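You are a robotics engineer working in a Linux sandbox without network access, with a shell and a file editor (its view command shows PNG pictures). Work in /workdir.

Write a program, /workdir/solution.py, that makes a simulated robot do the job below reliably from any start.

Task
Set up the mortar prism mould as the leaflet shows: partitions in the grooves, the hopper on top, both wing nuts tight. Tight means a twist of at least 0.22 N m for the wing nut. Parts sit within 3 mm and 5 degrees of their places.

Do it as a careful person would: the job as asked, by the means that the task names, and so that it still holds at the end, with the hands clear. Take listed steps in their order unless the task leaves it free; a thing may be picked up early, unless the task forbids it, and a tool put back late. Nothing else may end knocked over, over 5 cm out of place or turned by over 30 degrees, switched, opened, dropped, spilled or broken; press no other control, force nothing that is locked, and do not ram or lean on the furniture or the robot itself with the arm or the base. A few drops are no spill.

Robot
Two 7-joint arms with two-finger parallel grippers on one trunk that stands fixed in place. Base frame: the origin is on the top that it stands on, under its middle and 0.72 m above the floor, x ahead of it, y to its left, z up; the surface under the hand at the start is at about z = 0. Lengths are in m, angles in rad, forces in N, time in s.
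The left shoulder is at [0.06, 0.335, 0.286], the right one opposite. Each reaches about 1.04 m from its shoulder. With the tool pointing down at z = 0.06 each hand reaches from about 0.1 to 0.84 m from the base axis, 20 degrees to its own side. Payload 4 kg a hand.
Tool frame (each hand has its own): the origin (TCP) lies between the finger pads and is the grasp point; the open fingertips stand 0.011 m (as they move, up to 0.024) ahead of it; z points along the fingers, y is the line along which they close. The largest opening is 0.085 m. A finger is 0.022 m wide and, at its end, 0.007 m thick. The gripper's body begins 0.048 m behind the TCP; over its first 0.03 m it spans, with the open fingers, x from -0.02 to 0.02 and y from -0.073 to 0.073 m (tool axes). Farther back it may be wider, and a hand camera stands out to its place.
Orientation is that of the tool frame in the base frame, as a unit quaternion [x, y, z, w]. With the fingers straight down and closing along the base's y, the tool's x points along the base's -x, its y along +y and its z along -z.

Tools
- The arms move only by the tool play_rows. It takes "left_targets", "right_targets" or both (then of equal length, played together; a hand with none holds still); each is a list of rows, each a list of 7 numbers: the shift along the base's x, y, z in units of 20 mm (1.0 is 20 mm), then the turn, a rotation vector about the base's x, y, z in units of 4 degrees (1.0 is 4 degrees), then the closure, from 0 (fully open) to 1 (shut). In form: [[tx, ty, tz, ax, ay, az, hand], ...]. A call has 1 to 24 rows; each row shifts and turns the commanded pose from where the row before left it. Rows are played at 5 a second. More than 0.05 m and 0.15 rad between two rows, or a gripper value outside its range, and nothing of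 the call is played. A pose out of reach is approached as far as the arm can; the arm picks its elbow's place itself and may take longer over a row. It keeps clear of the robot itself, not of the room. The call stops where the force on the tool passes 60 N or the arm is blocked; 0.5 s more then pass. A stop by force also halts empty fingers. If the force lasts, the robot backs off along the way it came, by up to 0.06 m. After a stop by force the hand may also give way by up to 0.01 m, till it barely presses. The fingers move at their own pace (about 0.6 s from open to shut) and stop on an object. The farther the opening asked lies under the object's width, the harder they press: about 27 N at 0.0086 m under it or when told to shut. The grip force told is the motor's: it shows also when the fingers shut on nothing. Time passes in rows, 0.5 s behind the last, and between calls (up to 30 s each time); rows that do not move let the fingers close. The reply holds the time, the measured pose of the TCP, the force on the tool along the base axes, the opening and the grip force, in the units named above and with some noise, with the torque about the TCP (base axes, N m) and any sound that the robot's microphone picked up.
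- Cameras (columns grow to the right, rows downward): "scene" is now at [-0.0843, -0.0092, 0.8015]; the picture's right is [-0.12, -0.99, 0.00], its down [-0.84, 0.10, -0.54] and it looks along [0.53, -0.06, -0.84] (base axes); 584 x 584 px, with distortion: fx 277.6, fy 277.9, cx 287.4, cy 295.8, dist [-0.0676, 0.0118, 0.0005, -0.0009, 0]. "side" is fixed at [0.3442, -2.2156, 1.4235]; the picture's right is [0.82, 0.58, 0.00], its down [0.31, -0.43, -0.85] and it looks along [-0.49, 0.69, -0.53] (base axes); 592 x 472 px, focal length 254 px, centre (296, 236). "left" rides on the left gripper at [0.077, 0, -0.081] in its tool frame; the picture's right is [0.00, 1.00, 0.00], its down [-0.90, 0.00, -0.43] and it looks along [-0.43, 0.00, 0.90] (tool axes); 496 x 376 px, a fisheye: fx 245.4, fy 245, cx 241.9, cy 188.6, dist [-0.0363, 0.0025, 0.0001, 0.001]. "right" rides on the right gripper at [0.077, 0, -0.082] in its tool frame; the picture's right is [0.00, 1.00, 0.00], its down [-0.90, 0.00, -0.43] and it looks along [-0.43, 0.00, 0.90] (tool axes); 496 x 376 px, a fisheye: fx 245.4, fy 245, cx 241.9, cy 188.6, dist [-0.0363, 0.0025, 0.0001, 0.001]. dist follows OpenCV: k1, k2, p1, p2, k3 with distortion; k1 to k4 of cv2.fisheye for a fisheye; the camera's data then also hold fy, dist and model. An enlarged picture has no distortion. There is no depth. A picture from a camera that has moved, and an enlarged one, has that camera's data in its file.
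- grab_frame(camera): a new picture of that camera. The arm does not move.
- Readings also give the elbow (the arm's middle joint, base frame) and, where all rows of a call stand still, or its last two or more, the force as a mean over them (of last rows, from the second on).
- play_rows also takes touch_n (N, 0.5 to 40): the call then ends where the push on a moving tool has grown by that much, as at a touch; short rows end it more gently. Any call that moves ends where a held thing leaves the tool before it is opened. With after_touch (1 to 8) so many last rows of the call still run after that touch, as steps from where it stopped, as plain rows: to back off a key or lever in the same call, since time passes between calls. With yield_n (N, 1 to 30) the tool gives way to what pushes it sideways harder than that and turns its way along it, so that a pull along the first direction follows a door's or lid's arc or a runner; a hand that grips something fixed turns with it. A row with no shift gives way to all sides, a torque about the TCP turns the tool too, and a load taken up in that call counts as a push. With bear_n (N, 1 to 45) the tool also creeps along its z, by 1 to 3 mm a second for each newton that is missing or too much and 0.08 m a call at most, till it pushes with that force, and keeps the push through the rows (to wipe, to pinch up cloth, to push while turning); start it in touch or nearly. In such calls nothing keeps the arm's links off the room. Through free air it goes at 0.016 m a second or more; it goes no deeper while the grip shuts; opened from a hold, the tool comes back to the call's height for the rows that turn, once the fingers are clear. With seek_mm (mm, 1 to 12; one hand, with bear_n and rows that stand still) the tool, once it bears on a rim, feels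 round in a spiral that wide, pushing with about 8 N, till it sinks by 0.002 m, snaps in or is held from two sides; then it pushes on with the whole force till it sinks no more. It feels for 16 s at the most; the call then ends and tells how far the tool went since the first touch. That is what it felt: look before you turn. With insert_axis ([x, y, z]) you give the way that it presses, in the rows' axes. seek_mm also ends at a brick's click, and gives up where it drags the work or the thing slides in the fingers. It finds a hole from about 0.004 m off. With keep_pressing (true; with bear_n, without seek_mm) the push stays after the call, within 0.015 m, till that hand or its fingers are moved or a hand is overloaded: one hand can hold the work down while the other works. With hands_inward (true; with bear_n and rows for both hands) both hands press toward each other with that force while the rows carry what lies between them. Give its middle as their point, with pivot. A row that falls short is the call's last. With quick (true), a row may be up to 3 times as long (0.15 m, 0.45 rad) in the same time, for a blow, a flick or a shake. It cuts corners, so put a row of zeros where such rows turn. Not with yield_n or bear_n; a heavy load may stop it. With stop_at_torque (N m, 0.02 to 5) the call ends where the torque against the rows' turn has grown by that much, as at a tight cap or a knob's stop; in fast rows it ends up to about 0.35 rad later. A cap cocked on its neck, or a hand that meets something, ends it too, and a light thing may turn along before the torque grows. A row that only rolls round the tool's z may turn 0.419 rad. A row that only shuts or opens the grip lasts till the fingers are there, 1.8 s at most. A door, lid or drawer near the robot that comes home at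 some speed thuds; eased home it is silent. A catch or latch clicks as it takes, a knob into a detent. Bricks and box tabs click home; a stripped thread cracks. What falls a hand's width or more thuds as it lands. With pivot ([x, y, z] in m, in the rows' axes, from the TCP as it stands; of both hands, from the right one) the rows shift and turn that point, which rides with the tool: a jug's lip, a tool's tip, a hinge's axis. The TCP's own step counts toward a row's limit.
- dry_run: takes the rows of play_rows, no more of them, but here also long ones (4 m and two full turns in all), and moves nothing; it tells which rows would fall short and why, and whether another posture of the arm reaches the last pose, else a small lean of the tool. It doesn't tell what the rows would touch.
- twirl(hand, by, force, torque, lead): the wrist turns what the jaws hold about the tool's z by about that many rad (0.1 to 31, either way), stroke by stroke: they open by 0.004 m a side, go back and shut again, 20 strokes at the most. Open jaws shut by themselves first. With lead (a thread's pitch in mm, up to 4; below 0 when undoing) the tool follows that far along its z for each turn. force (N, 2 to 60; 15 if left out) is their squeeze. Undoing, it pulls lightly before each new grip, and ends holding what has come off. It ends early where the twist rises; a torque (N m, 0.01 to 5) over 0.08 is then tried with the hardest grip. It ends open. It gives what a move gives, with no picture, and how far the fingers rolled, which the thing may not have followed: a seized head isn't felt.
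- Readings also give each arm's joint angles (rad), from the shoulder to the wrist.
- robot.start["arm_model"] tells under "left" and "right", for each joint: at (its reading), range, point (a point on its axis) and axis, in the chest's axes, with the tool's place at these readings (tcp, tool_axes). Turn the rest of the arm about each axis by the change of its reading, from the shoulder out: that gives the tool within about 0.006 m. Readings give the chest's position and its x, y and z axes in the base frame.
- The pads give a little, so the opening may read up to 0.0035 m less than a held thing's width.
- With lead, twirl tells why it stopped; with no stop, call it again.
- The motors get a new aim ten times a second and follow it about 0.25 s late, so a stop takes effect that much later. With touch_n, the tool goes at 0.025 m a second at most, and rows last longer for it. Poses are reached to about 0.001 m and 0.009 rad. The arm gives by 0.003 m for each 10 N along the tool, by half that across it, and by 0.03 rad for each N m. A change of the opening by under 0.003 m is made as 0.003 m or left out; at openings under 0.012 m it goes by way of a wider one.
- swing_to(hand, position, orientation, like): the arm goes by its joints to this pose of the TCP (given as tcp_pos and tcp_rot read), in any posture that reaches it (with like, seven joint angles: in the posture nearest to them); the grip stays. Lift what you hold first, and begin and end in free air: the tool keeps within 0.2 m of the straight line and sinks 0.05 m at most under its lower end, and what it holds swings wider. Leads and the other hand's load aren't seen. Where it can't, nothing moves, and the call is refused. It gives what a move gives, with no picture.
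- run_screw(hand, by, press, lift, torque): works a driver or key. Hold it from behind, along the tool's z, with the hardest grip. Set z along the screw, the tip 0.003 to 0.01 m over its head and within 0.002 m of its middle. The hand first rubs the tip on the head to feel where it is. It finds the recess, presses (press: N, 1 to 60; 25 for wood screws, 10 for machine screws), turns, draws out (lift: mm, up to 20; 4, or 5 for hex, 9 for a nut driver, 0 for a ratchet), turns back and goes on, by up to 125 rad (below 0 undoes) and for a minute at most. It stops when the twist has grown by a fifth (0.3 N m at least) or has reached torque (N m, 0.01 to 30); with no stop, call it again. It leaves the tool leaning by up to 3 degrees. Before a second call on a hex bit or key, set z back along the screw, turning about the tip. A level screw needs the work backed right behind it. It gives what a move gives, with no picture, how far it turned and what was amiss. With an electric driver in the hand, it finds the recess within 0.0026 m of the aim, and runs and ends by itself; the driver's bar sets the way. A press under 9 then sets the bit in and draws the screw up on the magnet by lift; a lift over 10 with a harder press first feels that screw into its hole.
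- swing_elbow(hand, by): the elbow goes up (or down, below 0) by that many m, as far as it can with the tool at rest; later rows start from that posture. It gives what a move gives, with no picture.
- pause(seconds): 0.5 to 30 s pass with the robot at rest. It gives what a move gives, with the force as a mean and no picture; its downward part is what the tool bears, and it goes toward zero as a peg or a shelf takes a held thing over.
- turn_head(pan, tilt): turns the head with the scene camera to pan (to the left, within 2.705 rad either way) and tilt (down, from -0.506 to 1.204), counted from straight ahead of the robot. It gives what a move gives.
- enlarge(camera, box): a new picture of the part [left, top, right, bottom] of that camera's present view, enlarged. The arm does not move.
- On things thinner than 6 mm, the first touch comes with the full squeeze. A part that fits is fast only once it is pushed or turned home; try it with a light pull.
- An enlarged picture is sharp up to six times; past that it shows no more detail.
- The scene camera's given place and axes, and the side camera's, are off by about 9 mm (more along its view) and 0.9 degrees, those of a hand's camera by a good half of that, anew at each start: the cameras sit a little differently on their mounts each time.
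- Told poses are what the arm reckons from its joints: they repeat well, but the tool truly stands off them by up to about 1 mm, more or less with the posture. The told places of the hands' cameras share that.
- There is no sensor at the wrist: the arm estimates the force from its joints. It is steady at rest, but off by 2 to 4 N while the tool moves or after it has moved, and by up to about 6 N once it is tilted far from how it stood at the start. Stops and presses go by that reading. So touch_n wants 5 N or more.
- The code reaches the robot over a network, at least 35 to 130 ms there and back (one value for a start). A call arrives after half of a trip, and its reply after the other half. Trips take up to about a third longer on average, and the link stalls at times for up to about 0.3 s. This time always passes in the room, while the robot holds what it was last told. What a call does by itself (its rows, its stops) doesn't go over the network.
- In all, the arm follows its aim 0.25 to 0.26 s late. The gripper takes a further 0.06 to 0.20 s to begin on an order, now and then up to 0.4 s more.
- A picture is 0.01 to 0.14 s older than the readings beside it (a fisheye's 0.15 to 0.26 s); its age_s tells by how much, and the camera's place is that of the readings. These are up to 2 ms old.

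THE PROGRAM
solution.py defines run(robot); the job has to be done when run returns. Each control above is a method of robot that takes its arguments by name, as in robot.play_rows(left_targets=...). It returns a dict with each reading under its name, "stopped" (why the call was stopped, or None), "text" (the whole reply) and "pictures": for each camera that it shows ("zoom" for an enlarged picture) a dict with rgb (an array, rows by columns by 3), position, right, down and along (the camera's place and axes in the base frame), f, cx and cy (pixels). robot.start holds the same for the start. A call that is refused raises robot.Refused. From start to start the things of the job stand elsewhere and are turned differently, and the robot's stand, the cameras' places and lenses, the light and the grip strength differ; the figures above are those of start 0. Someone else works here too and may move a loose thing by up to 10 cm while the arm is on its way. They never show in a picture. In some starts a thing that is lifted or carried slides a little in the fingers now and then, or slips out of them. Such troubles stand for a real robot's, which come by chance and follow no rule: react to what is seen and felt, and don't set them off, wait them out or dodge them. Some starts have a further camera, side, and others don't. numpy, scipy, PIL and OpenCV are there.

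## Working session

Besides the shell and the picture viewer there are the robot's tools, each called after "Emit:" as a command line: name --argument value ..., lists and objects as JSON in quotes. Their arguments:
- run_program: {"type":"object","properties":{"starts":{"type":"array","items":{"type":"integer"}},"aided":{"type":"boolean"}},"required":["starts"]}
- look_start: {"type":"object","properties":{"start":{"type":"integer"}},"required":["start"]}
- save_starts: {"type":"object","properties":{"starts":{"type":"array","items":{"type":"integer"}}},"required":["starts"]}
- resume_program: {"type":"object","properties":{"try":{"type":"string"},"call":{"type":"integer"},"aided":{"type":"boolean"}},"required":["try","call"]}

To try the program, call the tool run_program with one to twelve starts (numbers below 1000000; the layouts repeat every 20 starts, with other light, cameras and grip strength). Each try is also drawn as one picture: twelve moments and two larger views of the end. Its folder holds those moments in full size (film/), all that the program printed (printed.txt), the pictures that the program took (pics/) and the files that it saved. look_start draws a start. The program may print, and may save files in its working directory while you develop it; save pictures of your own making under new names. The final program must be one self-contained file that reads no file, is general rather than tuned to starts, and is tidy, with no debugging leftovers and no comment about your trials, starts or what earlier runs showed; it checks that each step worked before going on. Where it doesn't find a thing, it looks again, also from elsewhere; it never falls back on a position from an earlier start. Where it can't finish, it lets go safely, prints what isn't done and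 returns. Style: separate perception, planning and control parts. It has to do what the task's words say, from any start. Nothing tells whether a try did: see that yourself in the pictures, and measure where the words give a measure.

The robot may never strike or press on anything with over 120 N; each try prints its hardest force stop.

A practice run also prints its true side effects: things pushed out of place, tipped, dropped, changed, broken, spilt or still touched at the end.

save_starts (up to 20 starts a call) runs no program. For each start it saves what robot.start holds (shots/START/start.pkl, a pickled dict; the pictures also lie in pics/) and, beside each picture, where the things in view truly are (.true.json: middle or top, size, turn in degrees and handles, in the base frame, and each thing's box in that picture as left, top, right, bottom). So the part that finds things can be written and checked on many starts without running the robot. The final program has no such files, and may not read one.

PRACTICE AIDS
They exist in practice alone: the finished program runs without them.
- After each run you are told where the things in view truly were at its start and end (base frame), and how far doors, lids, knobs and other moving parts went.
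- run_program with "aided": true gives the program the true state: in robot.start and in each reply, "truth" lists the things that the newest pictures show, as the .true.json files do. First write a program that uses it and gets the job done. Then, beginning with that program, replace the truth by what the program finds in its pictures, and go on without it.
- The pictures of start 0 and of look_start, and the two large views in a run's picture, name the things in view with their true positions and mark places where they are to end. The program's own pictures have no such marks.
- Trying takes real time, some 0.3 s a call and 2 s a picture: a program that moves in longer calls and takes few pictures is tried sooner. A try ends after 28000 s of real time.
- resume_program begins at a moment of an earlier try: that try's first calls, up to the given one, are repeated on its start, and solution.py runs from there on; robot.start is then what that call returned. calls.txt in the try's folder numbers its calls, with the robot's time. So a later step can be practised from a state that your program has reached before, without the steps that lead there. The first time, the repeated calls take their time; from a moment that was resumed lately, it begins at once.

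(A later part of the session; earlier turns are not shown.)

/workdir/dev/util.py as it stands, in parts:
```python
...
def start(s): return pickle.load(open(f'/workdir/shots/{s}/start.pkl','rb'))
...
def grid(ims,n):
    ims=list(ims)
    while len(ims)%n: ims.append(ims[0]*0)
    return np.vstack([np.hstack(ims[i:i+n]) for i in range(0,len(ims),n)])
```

View /workdir/pics/o.png

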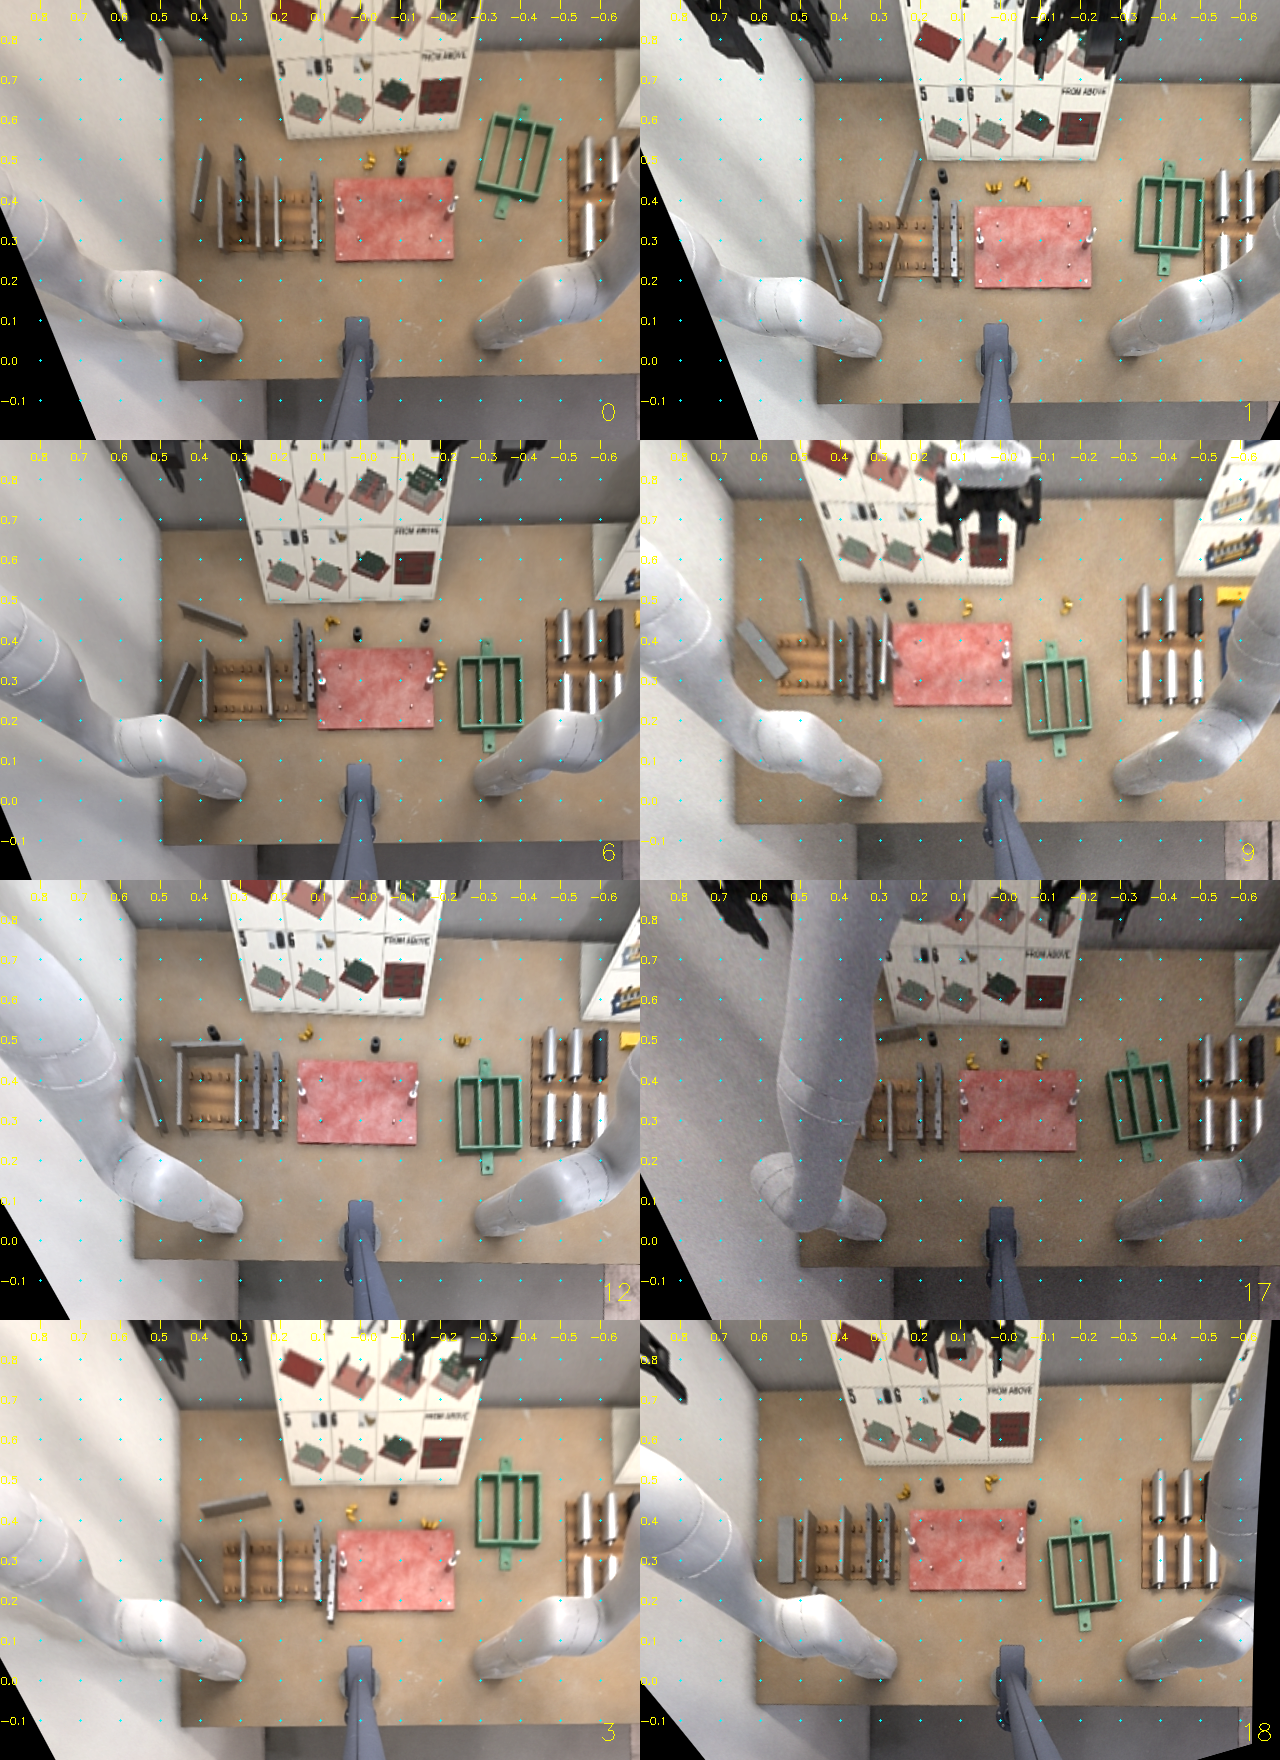

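```bash
mkdir -p /workdir/dev/src; cd /workdir/dev; cat > src/a_geom.py <<'E'
import itertools

import cv2
import numpy as np
from scipy import ndimage
from scipy.optimize import least_squares
from scipy.spatial.transform import Rotation

# ======================================================================
# Geometry: poses are 4 x 4 matrices, lengths in m, angles in rad
# ======================================================================

MM = 0.001
DEG = np.pi / 180
X, Y, Z = np.eye(3)


def unit(v):
    v = np.asarray(v, float)
    return v / np.maximum(np.linalg.norm(v, axis=-1, keepdims=True), 1e-12)


def wrap(angle, period=2 * np.pi):
    return (angle + period / 2) % period - period / 2


def pose(position=(0, 0, 0), rotation=None):
    T = np.eye(4)
    T[:3, 3] = position
    if rotation is not None:
        T[:3, :3] = rotation
    return T


def shift(x=0.0, y=0.0, z=0.0):
    return pose((x, y, z))


def turn(axis, angle):
    return pose(rotation=Rotation.from_rotvec(unit(axis) * angle).as_matrix())


def flat_pose(x, y, z, yaw):
    return shift(x, y, z) @ turn(Z, yaw)


def small_motion(six):
    """The pose for a shift and a rotation vector."""
    return pose(six[:3], Rotation.from_rotvec(six[3:6]).as_matrix())


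def inverse(T):
    return pose(-T[:3, :3].T @ T[:3, 3], T[:3, :3].T)


def apply(T, points):
    return np.asarray(points, float) @ T[:3, :3].T + T[:3, 3]


def moved(T, by):
    """T shifted along the base axes."""
    return pose(by) @ T


def rotation_between(A, B):
    """The rotation vector, in base axes, that turns pose A into pose B."""
    return Rotation.from_matrix(B[:3, :3] @ A[:3, :3].T).as_rotvec()


def distance(A, B):
    return float(np.linalg.norm(A[:3, 3] - B[:3, 3]))


def angle_between(A, B):
    return float(np.linalg.norm(rotation_between(A, B)))


def blend(A, B, share):
    R = Rotation.from_rotvec(share * rotation_between(A, B)).as_matrix() @ A[:3, :3]
    return pose(A[:3, 3] + share * (B[:3, 3] - A[:3, 3]), R)


def yaw_of(T):
    return float(np.arctan2(T[1, 0], T[0, 0]))


def tilt_of(T):
    """The angle between the pose's z and the vertical."""
    return float(np.arccos(np.clip(T[2, 2], -1, 1)))


# The tool pointing down, with its camera on the side of the base's +x.
DOWN = turn(X, np.pi)
E
cat > src/p_kin.py <<'E'


class Kinematics:
    """One 7-joint arm, from the robot's own account of its joints."""

    def __init__(self, model, chest):
        self.at = np.array(model["at"])
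        self.limits = np.array(model["range"])
        self.points = apply(chest, model["point"])
        self.axes = unit(np.array(model["axis"]) @ chest[:3, :3].T)
        tool = Rotation.from_matrix(np.array(model["tool_axes"]).T).as_matrix()
        self.tool = chest @ pose(model["tcp"], tool)
        upright, points, axes = (a[0] for a in self.forward(np.zeros((1, 7))))
        self.signs = np.sign(axes[:, 1] + axes[:, 2])
        self.shoulder = np.array([points[0, 0], points[0, 1], points[1, 2]])
        self.upper = points[3, 2] - points[1, 2]
        self.fore = points[5, 2] - points[3, 2]
        self.hand = upright[2, 3] - points[5, 2]
        self.upright = upright[:3, :3]

    def forward(self, q):
        """Tool poses, joint points and joint axes for rows of joint angles."""
        n = len(q)
        R, t = np.tile(np.eye(3), (n, 1, 1)), np.zeros((n, 3))
        points, axes = np.empty((n, 7, 3)), np.empty((n, 7, 3))
        for j in range(7):
            points[:, j] = R @ self.points[j] + t
            axes[:, j] = R @ self.axes[j]
            K = np.cross(np.eye(3), self.axes[j])
            angle = (q[:, j] - self.at[j])[:, None, None]
            R = R @ (np.eye(3) + np.sin(angle) * K + (1 - np.cos(angle)) * (K @ K))
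            t = points[:, j] - R @ self.points[j]
        T = np.tile(np.eye(4), (n, 1, 1))
        T[:, :3, :3] = R @ self.tool[:3, :3]
        T[:, :3, 3] = R @ self.tool[:3, 3] + t
        return T, points, axes

    def settle(self, q, T, steps=4):
        """The least change of the joints q that brings the tool to T, and the error left."""
        q = np.array(q, float)
        for step in range(steps + 1):
            now, points, axes = self.forward(q)
            spin = Rotation.from_matrix(T[..., :3, :3] @ now[:, :3, :3].transpose(0, 2, 1))
            error = np.hstack([T[..., :3, 3] - now[:, :3, 3], spin.as_rotvec()])
            if step == steps:
                return q, np.linalg.norm(error, axis=1)
            J = np.concatenate([np.cross(axes, now[:, None, :3, 3] - points), axes], axis=2)
            gram = J.transpose(0, 2, 1) @ J + 1e-4 * np.eye(6)
            q += (J @ np.linalg.solve(gram, error[..., None]))[..., 0]

    def margin(self, q):
        """How far the joints are from their nearest limit."""
        return np.minimum(q - self.limits[:, 0], self.limits[:, 1] - q).min(axis=-1)

    def postures(self, T, swivels):
        """Joint angles that reach T with the elbow swung that far from its highest place."""
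        to_wrist = T[:3, 3] - self.hand * T[:3, 2] - self.shoulder
        reach = np.linalg.norm(to_wrist)
        bend = (reach ** 2 - self.upper ** 2 - self.fore ** 2) / (2 * self.upper * self.fore)
        if abs(bend) > 0.985:
            return np.empty((0, 7))
        way = to_wrist / reach
        up = unit(Z - way[2] * way)
        along = (reach ** 2 + self.upper ** 2 - self.fore ** 2) / (2 * reach)
        out = np.cos(swivels)[:, None] * up + np.sin(swivels)[:, None] * np.cross(way, up)
        elbow = along * way + np.sqrt(self.upper ** 2 - along ** 2) * out
        upper, fore = unit(elbow), unit(to_wrist - elbow)
        hinge = unit(np.cross(upper, fore))
        first = np.stack([np.cross(hinge, upper), hinge, upper], axis=2)
        second = np.stack([np.cross(hinge, fore), hinge, fore], axis=2)
        last = second.transpose(0, 2, 1) @ T[:3, :3] @ self.upright.T

        def angles(R, side):
            return np.stack([np.arctan2(side * R[:, 1, 2], side * R[:, 0, 2]),
                             side * np.arccos(np.clip(R[:, 2, 2], -1, 1)),
                             np.arctan2(side * R[:, 2, 1], -side * R[:, 2, 0])], axis=1)

        elbows = np.full((len(swivels), 1), np.arccos(bend))
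        q = np.vstack([np.hstack([angles(first, a), elbows, angles(last, b)])
                       for a in (1, -1) for b in (1, -1)]) * self.signs
        q = q[self.margin(q) > 0]
        if not len(q):
            return q
        q, error = self.settle(q, T, 3)
        return q[(error < 0.001) & (self.margin(q) > 0)]
E
cat src/a_geom.py src/p_kin.py > kin.py; python3 -c "
from kin import *
from util import start
np.set_printoptions(precision=3,suppress=True,linewidth=150)
for s in (0,17):
  d=start(s)
  for h in ('left','right'):
    k=Kinematics(d['arm_model'][h],pose(d['chest position'],np.array(d['chest axes']).T))
    print(k.signs,k.shoulder,k.upper,k.fore,k.hand); 
    if s==0: print(k.forward(np.zeros((1,7)))[1][0], k.upright)
    T=pose(d[h+'_tcp_pos'],Rotation.from_quat(d[h+'_tcp_rot']).as_matrix())
    print(d[h+'_joint angles']); print(k.postures(T,np.array([-.3,0,.3]))[:4])
d=start(0);k=Kinematics(d['arm_model']['right'],pose(d['chest position']))
q=np.array([d['right_joint angles']]);A=k.forward(q)[0][0]
for p,qq in (([0.3,-0.08,0.2],[0.3, 0.283, -0.623, 1.967, 0.204, 0.953, 2.117]),([0.4,-0.08,0.1],[0.29, 0.604, -0.496, 1.871, 0.396, 0.768, 2.14]),([0.42,-0.386,0.2],[-0.651, 0.325, -0.628, 1.915, 0.229, 0.974, 3.06])):
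    B=pose(p,A[:3,:3])
    for t in np.linspace(0,1,20): q,e=k.settle(q,blend(A,B,t))
    print(q,qq,k.forward(np.array([qq]))[0][0,:3,3]); A=B; q=np.array([qq])
"
```

```text
[-1.  1.  1.  1.  1.  1.  1.] [0.06  0.33  0.286] 0.42079185089004684 0.314322046739828 0.30949992768253676
[[0.06  0.33  0.158]
 [0.06  0.336 0.286]
 [0.06  0.342 0.496]
 [0.06  0.336 0.707]
 [0.06  0.329 0.915]
 [0.06  0.329 1.021]
 [0.06  0.329 1.189]] [[-1. -0.  0.]
 [ 0. -1.  0.]
 [ 0.  0.  1.]]
[-0.002, 0.11, -0.309, 1.672, 0.035, 1.365, 2.829]
[[-0.684  0.267 -1.209  1.654  0.253  1.396  2.584]
 [ 0.275  0.097  0.002  1.68  -0.     1.365  2.868]
 [-0.684  0.267 -1.209  1.654 -2.888 -1.397 -0.558]
 [ 1.336  0.169  1.255  1.707  2.979 -1.385 -0.056]]
[ 1.  1. -1.  1. -1.  1. -1.] [ 0.06  -0.33   0.286] 0.4208010640833902 0.3144055694665584 0.30950058693773674
[[ 0.06  -0.33   0.158]
 [ 0.06  -0.335  0.286]
 [ 0.06  -0.341  0.496]
 [ 0.06  -0.335  0.707]
 [ 0.06  -0.329  0.915]
 [ 0.06  -0.328  1.021]
 [ 0.06  -0.328  1.189]] [[-1. -0. -0.]
 [ 0. -1.  0.]
 [-0.  0.  1.]]
[0.115, 0.353, -0.557, 1.389, 0.187, 1.45, 2.473]
[[ 0.985  0.337  0.71   1.423 -0.218  1.46   2.86 ]
 [ 0.495  0.3    0.001  1.404  0.001  1.436  2.646]
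 [ 0.026  0.379 -0.702  1.386  0.244  1.462  2.421]
 [ 0.986  0.337  0.71   1.422  2.923 -1.46  -0.283]]
[-1.  1.  1.  1.  1.  1.  1.] [0.06  0.33  0.286] 0.42078408894573377 0.3142657099332917 0.3095003486627623
[-2.232, -0.812, -1.279, 1.621, -0.784, 1.744, -2.239]
[[-0.709  0.302 -0.963  1.625  0.254  1.346  2.854]
 [ 0.8    0.236  0.983  1.672 -0.202  1.34  -2.923]
 [-0.708  0.302 -0.964  1.625 -2.888 -1.346 -0.29 ]
 [ 0.801  0.237  0.983  1.671  2.939 -1.34   0.217]]
[ 1.  1. -1.  1. -1.  1. -1.] [ 0.06  -0.33   0.286] 0.4208558870004467 0.3143548282931128 0.30950002124550546
[0.058, 0.368, -0.639, 1.414, 0.218, 1.429, 2.445]
[[ 0.987  0.339  0.712  1.45  -0.222  1.434  2.869]
 [ 0.492  0.302  0.001  1.431 -0.     1.409  2.65 ]
 [ 0.019  0.382 -0.704  1.413  0.246  1.435  2.421]
 [ 0.989  0.339  0.712  1.45   2.92  -1.434 -0.275]]
[[ 0.306  0.282 -0.615  1.968  0.201  0.95   2.119]] [0.3, 0.283, -0.623, 1.967, 0.204, 0.953, 2.117] [ 0.3  -0.08  0.2 ]
[[ 0.298  0.598 -0.483  1.877  0.392  0.76   2.141]] [0.29, 0.604, -0.496, 1.871, 0.396, 0.768, 2.14] [ 0.4   -0.079  0.1  ]
[[-0.614  0.317 -0.58   1.917  0.21   0.965  3.076]] [-0.651, 0.325, -0.628, 1.915, 0.229, 0.974, 3.06] [ 0.419 -0.386  0.201]
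```

```bash
cd /workdir/dev; cat > probe_lib.py <<'E'

import pickle, time
np.set_printoptions(precision=4,suppress=True,linewidth=170)
def down(x,y,z,yaw=0,pitch=0,roll=0): return flat_pose(x,y,z,yaw*DEG)@DOWN@turn(Y,pitch*DEG)@turn(X,roll*DEG)
class P:
    def __init__(s,robot):
        s.robot=robot; s.r=robot.start; s.grip={'left':0.,'right':0.}; s.log=[]
        chest=pose(s.r['chest position'],np.array(s.r['chest axes']).T)
        if 'arm_model' in s.r: s.k={h:Kinematics(s.r['arm_model'][h],chest) for h in ('left','right')}
        else: s.k={h:Kinematics(ARM[h],chest) for h in ('left','right')}
    def pose(s,h): return pose(s.r[h+'_tcp_pos'],Rotation.from_quat(s.r[h+'_tcp_rot']).as_matrix())
    def q(s,h): return np.array(s.r[h+'_joint angles'])
    def rows(s,h,rows,**k):
        for i in range(0,len(rows),24):
            s.r=s.robot.play_rows(**{h+'_targets':[list(map(float,x)) for x in rows[i:i+24]]},**k)
            if s.r['stopped']: print('STOP',s.r['stopped']);break
        return s.r
    def rep(s,tag,h,T=None):
        N=s.pose(h)
        e='' if T is None else f'err {np.round((N[:3,3]-T[:3,3])*1000,1)} {np.round(rotation_between(T,N)/DEG,2)}'
        print(tag,h,N[:3,3],e,'F',s.r[h+'_ft_force'],'M',s.r[h+'_moment'],'w',s.r[h+'_opening'],s.r[h+'_grasp_force'],'t',s.r['time_s'])
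    def move(s,h,T,step=0.04,grip=None,**k):
        A=s.pose(h)
        if grip is not None: s.grip[h]=grip
        d=T[:3,3]-A[:3,3]; w=rotation_between(A,T)
        n=int(max(1,np.ceil(np.linalg.norm(d)/step),np.ceil(np.linalg.norm(w)/0.14)))
        s.rows(h,[list(d/n/0.02)+list(w/n/DEG/4)+[s.grip[h]]]*n,**k)
        s.rep('move',h,T)
    def jaw(s,h,w):
        s.grip[h]=1-w/0.085; s.rows(h,[[0]*6+[s.grip[h]]]); s.rep('jaw',h)
    def swing(s,h,T,sw=0.0):
        Q=s.k[h].postures(T,np.array([sw]))
        Q=Q[(Q[:,1]>0)]
        if not len(Q): print('no posture'); return
        q=Q[np.argmax(s.k[h].margin(Q)+(Q[:,5]>0))]
        t=time.time()
        try: s.r=s.robot.swing_to(hand=h,position=T[:3,3].tolist(),orientation=Rotation.from_matrix(T[:3,:3]).as_quat().tolist(),like=q.tolist())
        except s.robot.Refused as e: print('refused',e); return
        s.rep('swing',h,T); print('   dq',np.round(s.q(h)-q,2),'real',round(time.time()-t,2),s.r['stopped'])
    def proj(s,h,P):
        x=apply(inverse(s.pose(h)),P)-[0.077,0,-0.0815]
        x=np.array([[0,1,0],[-0.9025,0,-0.4307],[-0.4307,0,0.9025]])@x
        r=np.hypot(x[0],x[1]); th=np.arctan2(r,x[2]); th=th*(1-0.0363*th**2)
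        return np.array([241.9,188.6])+245.2*th*x[:2]/max(r,1e-9)
    def zoom(s,h,P,w,tag=''):
        u,v=s.proj(h,P); u=np.clip(u,w/2,496-w/2); v=np.clip(v,w/2,376-w/2)
        box=[int(u-w/2),int(v-w/2),int(u+w/2),int(v+w/2)]
        t=time.time()
        try: r=s.robot.enlarge(camera=h,box=box)
        except s.robot.Refused as e: print('refused',box,e); return
        z=r['pictures']['zoom']
        s.log.append(dict(tag=tag,hand=h,pose=s.pose(h),pic=z,truth=r.get('truth'),w=s.r[h+'_opening'],box=box))
        print('  zoom',len(s.log)-1,tag,box,z['f'],z['cx'],z['cy'],'real',round(time.time()-t,2))
    def grab(s,h,tag=''):
        r=s.robot.grab_frame(camera=h)
        s.log.append(dict(tag=tag,hand=h,pose=s.pose(h),pic=r['pictures'][h],truth=r.get('truth'),w=s.r[h+'_opening']))
    def save(s): pickle.dump(s.log,open('log.pkl','wb'))
E
cat > p1.py <<'E'
def run(robot):
    s=P(robot); h='right'
    s.swing('left',down(0.33,0.25,0.3,0),-0.3)
    print(s.r['text'])
    s.swing('left',down(0.33,0.25,0.3,0),0.3)
    print(s.r['left_elbow'])
    c=[0.338,-0.092,0.012]
    for yaw in (0,90,150,-90):
        s.swing(h,down(0.338,-0.092,0.18,yaw))
        s.zoom(h,c,300,'base')
        s.zoom(h,[0.338,0.03,0.04],130,'studL')
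        s.zoom(h,[0.338,-0.21,0.04],130,'studR')
    s.swing(h,down(0.338,-0.092,0.12,90,0,0)); s.zoom(h,[0.338,0.098,0.04],200,'end')
    s.swing(h,down(0.30,0.098,0.12,0,0,0)); s.zoom(h,[0.338,0.098,0.04],250,'end'); s.zoom(h,[0.39,0.098,0.045],110,'end')
    s.swing(h,down(0.44,-0.38,0.16,0)); s.zoom(h,[0.473,-0.386,0.02],300,'hop')
    s.swing(h,down(0.47,-0.42,0.16,76)); s.zoom(h,[0.473,-0.386,0.02],330,'hop')
    s.swing(h,down(0.42,-0.07,0.06,0)); s.zoom(h,[0.477,-0.035,0.009],90,'nut');s.zoom(h,[0.502,-0.119,0.009],90,'nut')
    s.grab(h)
    s.jaw(h,0.042); s.grab(h)
    s.jaw(h,0.01); s.grab(h)
    s.move(h,down(0.42,-0.07,0.2,0))
    s.save()
E
cat src/a_geom.py src/p_kin.py probe_lib.py p1.py > ../solution.py
```

```text
(no output)
```

Emit:
run_program --starts '[0]'

```text
start 0: the program ran to its end; ended at 88 s after 36 calls; force stops 0; side effects: none; picture: runs/004_start0/film.png
truly, at the start (base frame, m): partition plate middle [0.338, 0.318, 0.025], turned 0.0 degrees; partition plate middle [0.421, 0.373, 0.02], turned -10.0 degrees; partition plate middle [0.338, 0.23, 0.025], turned 0.0 degrees; partition plate middle [0.338, 0.186, 0.025], turned 0.0 degrees; grooved end plate middle [0.404, 0.274, 0.026], turned 91.0 degrees; grooved end plate middle [0.338, 0.098, 0.025], turned -90.0 degrees; filling hopper middle [0.473, -0.386, 0.014], turned -14.0 degrees; clamp sleeve middle [0.455, -0.232, 0.013], turned 68.0 degrees; clamp sleeve middle [0.456, -0.111, 0.013], turned 67.0 degrees; wing nut middle [0.477, -0.035, 0.009], turned 162.0 degrees; wing nut middle [0.502, -0.119, 0.009], turned 96.0 degrees; leaflet middle [0.64, -0.04, 0.133], turned -87.0 degrees
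truly, at the end (base frame, m): partition plate middle [0.338, 0.318, 0.025], turned 0.0 degrees; partition plate middle [0.421, 0.373, 0.02], turned -10.0 degrees; partition plate middle [0.338, 0.23, 0.025], turned 0.0 degrees; partition plate middle [0.338, 0.186, 0.025], turned 0.0 degrees; grooved end plate middle [0.404, 0.274, 0.026], turned 91.0 degrees; grooved end plate middle [0.338, 0.098, 0.025], turned -90.0 degrees; filling hopper middle [0.473, -0.386, 0.014], turned -14.0 degrees; clamp sleeve middle [0.455, -0.232, 0.013], turned 68.0 degrees; clamp sleeve middle [0.456, -0.111, 0.013], turned 67.0 degrees; wing nut middle [0.477, -0.035, 0.009], turned 162.0 degrees; wing nut middle [0.502, -0.119, 0.009], turned 96.0 degrees; leaflet middle [0.64, -0.04, 0.133], turned -87.0 degrees
03 -0.13] F [0.0, 0.9, -1.2] M [-0.02, -0.03, -0.06] w 0.0852 0.0 t 37.4
   dq [-0.04  0.   -0.05 -0.    0.02 -0.   -0.02] real 2.11 None
  zoom 6 base [91, 2, 391, 302] 248.8 250.0 327.8 real 1.12
  zoom 7 studL [286, 38, 416, 168] 540.3 -98.6 528.3 real 0.73
  zoom 8 studR [85, 148, 215, 278] 708.3 574.1 154.4 real 0.82
swing right [ 0.3377 -0.0923  0.1798] err [-0.3 -0.3 -0.2] [ 0.08 -0.24  0.08] F [0.3, 1.2, 0.5] M [-0.17, 0.09, -0.04] w 0.0852 0.1 t 50.6
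   dq [ 0.02 -0.    0.03  0.   -0.01 -0.    0.01] real 7.1 None
  zoom 9 base [92, 2, 392, 302] 248.8 247.6 327.6 real 1.61
  zoom 10 studL [177, 193, 307, 323] 798.1 247.4 -14.6 real 0.93
  zoom 11 studR [177, 0, 307, 130] 621.8 247.3 647.9 real 0.78
swing right [ 0.3381 -0.0918  0.1204] err [0.1 0.2 0.4] [-0.08 -0.08 -0.16] F [0.6, 0.7, -0.7] M [-0.12, 0.08, 0.12] w 0.0852 0.0 t 60.8
   dq [-0.04  0.   -0.05 -0.    0.04  0.   -0.04] real 5.88 None
  zoom 12 end [140, 0, 340, 200] 424.6 253.5 472.3 real 1.49
swing right [0.3001 0.0975 0.1198] err [ 0.1 -0.5 -0.2] [ 0.    0.11 -0.  ] F [1.4, -0.1, -1.0] M [0.14, -0.03, 0.05] w 0.0852 0.0 t 67.2
   dq [ 0.    0.    0.01 -0.   -0.01  0.    0.01] real 3.23 None
  zoom 13 end [116, 12, 366, 262] 335.6 250.2 365.6 real 1.45
  zoom 14 end [186, 5, 296, 115] 733.6 251.4 723.8 real 0.69
swing right [ 0.4398 -0.3807  0.1599] err [-0.2 -0.7 -0.1] [ 0.    0.11 -0.11] F [-0.1, 0.4, -1.2] M [0.03, 0.03, 0.23] w 0.0852 0.0 t 71.7
   dq [ 0.02 -0.    0.03  0.   -0.01  0.    0.01] real 2.38 None
  zoom 15 hop [97, 0, 397, 300] 246.2 234.8 333.4 real 1.14
swing right [ 0.4696 -0.42    0.1597] err [-0.4  0.  -0.3] [-0.09 -0.07  0.03] F [0.3, 1.6, -0.9] M [-0.27, 0.27, 0.15] w 0.0852 0.0 t 76.7
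   dq [-0.02 -0.   -0.03  0.    0.02 -0.   -0.02] real 2.8 None
  zoom 16 hop [71, 0, 401, 330] 210.7 262.9 302.8 real 1.71
swing right [ 0.4203 -0.0703  0.0597] err [ 0.3 -0.3 -0.3] [-0.23  0.11 -0.23] F [0.6, -0.9, -0.6] M [0.15, 0.03, 0.02] w 0.0852 0.1 t 83.9
   dq [ 0.01  0.    0.01 -0.   -0.01  0.01  0.  ] real 3.75 None
  zoom 17 nut [132, 73, 222, 163] 1081.9 581.4 609.4 real 1.38
  zoom 18 nut [284, 31, 374, 121] 820.5 -131.5 731.5 real 0.64
jaw right [ 0.4205 -0.0704  0.0599]  F [0.7, -0.8, -0.5] M [0.16, 0.03, 0.0] w 0.0424 0.2 t 85.5
jaw right [ 0.4204 -0.0703  0.0599]  F [0.8, -0.9, -0.4] M [0.17, 0.05, 0.02] w 0.0092 0.0 t 86.8
move right [ 0.4191 -0.0696  0.2004] err [-0.9  0.4  0.4] [ 0.11 -0.23  0.34] F [0.6, 0.5, -0.9] M [-0.08, 0.08, -0.08] w 0.0092 0.0 t 88.4
```

```bash
cd /workdir; head -40 runs/004_start0/printed.txt | cut -c1-200; cd dev; python3 -c "
from util import *
L=pickle.load(open('../runs/004_start0/log.pkl','rb'))
save('z.png',grid([cv2.resize(L[i]['pic']['rgb'],(496,496 if i<19 else 496)) for i in (0,1,3,12,13,14,15,17,18)],3))
save('z2.png',grid([L[i]['pic']['rgb'] for i in (19,20,21)],3))
"
```

```text
swing left [0.3421 0.2443 0.3022] err [12.1 -5.7  2.2] [  0.12   1.05 -40.24] F [0.5, -0.8, 1.0] M [0.14, -0.04, -0.11] w 0.0852 0.1 t 8.4
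   dq [ 0.34 -0.06  0.39 -0.05 -0.06  0.02  0.77] real 4.15 stopped (left hand): the arm was blocked (upper arm on something outside); the commanded pose is now the measured one
time_s: 8.4
left_tcp_pos: [0.3421, 0.2443, 0.3022]
left_tcp_rot: [0.939, -0.344, -0.009, -0.001]
left_ft_force: [0.5, -0.8, 1.0]
left_moment: [0.14, -0.04, -0.11]
left_opening: 0.0852
left_grasp_force: 0.1
left_joint angles: [-0.937, 0.099, -1.306, 1.85, 0.101, 1.285, 0.304]
left_elbow: [0.073, 0.3649, 0.7049]
right_tcp_pos: [0.4437, -0.1218, 0.3366]
right_tcp_rot: [0.001, 1.0, 0.0, 0.001]
right_ft_force: [0.6, 0.0, -0.1]
right_moment: [0.05, 0.03, -0.03]
right_opening: 0.0852
right_grasp_force: 0.0
right_joint angles: [0.115, 0.353, -0.559, 1.389, 0.187, 1.45, 2.473]
right_elbow: [0.2021, -0.32, 0.6821]
the left upper arm leant on something, up to 64 N
chest position: [-0.0001, 0.0003, 0.2859]
chest axes: [[1.0, 0.0, 0.0], [0.0, 1.0, 0.0], [0.0, 0.0, 1.0]]
head pan, tilt: [-0.12, 1.005]
hardest press of base, trunk or arm so far: 59 N
stops so far: 1
stopped (left hand): the arm was blocked (upper arm on something outside); the commanded pose is now the measured one
swing left [0.3296 0.25   0.2998] err [-0.4  0.  -0.2] [0.23 0.   0.  ] F [1.9, -0.2, 1.5] M [0.09, 0.19, -0.02] w 0.0852 0.2 t 17.6
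   dq [-0.07  0.04 -0.02  0.   -0.04  0.01  0.05] real 6.39 None
[0.0281, 0.2161, 0.6901]
swing right [ 0.3378 -0.0917  0.1804] err [-0.2  0.3  0.4] [-0.11 -0.11  0.  ] F [1.4, 0.0, 0.1] M [0.27, 0.18, 0.11] w 0.0852 0.1 t 27.5
   dq [ 0.01 -0.    0.01 -0.    0.    0.   -0.  ] real 5.81 None
  zoom 0 base [91, 2, 391, 302] 248.8 250.0 327.8 real 1.61
  zoom 1 studL [60, 98, 190, 228] 619.3 629.6 340.6 real 0.9
  zoom 2 studR [290, 98, 420, 228] 633.2 -126.6 341.3 real 0.77
swing right [ 0.3378 -0.0918  0.1799] err [-0.2  0.2 -0.1] [-0.08 -0.24  0.  ] F [0.0, -0.5, 0.2] M [0.02, -0.08, 0.02] w 0.0852 0.1 t 33.2
   dq [-0.02  0.   -0.03 -0.    0.02 -0.   -0.02] real 2.9 None
  zoom 3 base [91, 2, 391, 302] 248.8 250.0 327.8 real 1.41
  zoom 4 studL [176, 0, 306, 130] 621.0 251.0 647.7 real 0.7
  zoom 5 studR [176, 191, 306, 321] 802.3 251.4 -8.1 real 0.74
swing right [ 0.3381 -0.0925  0.1797] err [ 0.1 -0.5 -0.3] [ 0.11 -0.03 -0.13] F [0.0, 0.9, -1.2] M [-0.02, -0.03, -0.06] w 0.0852 0.0 t 37.4
```

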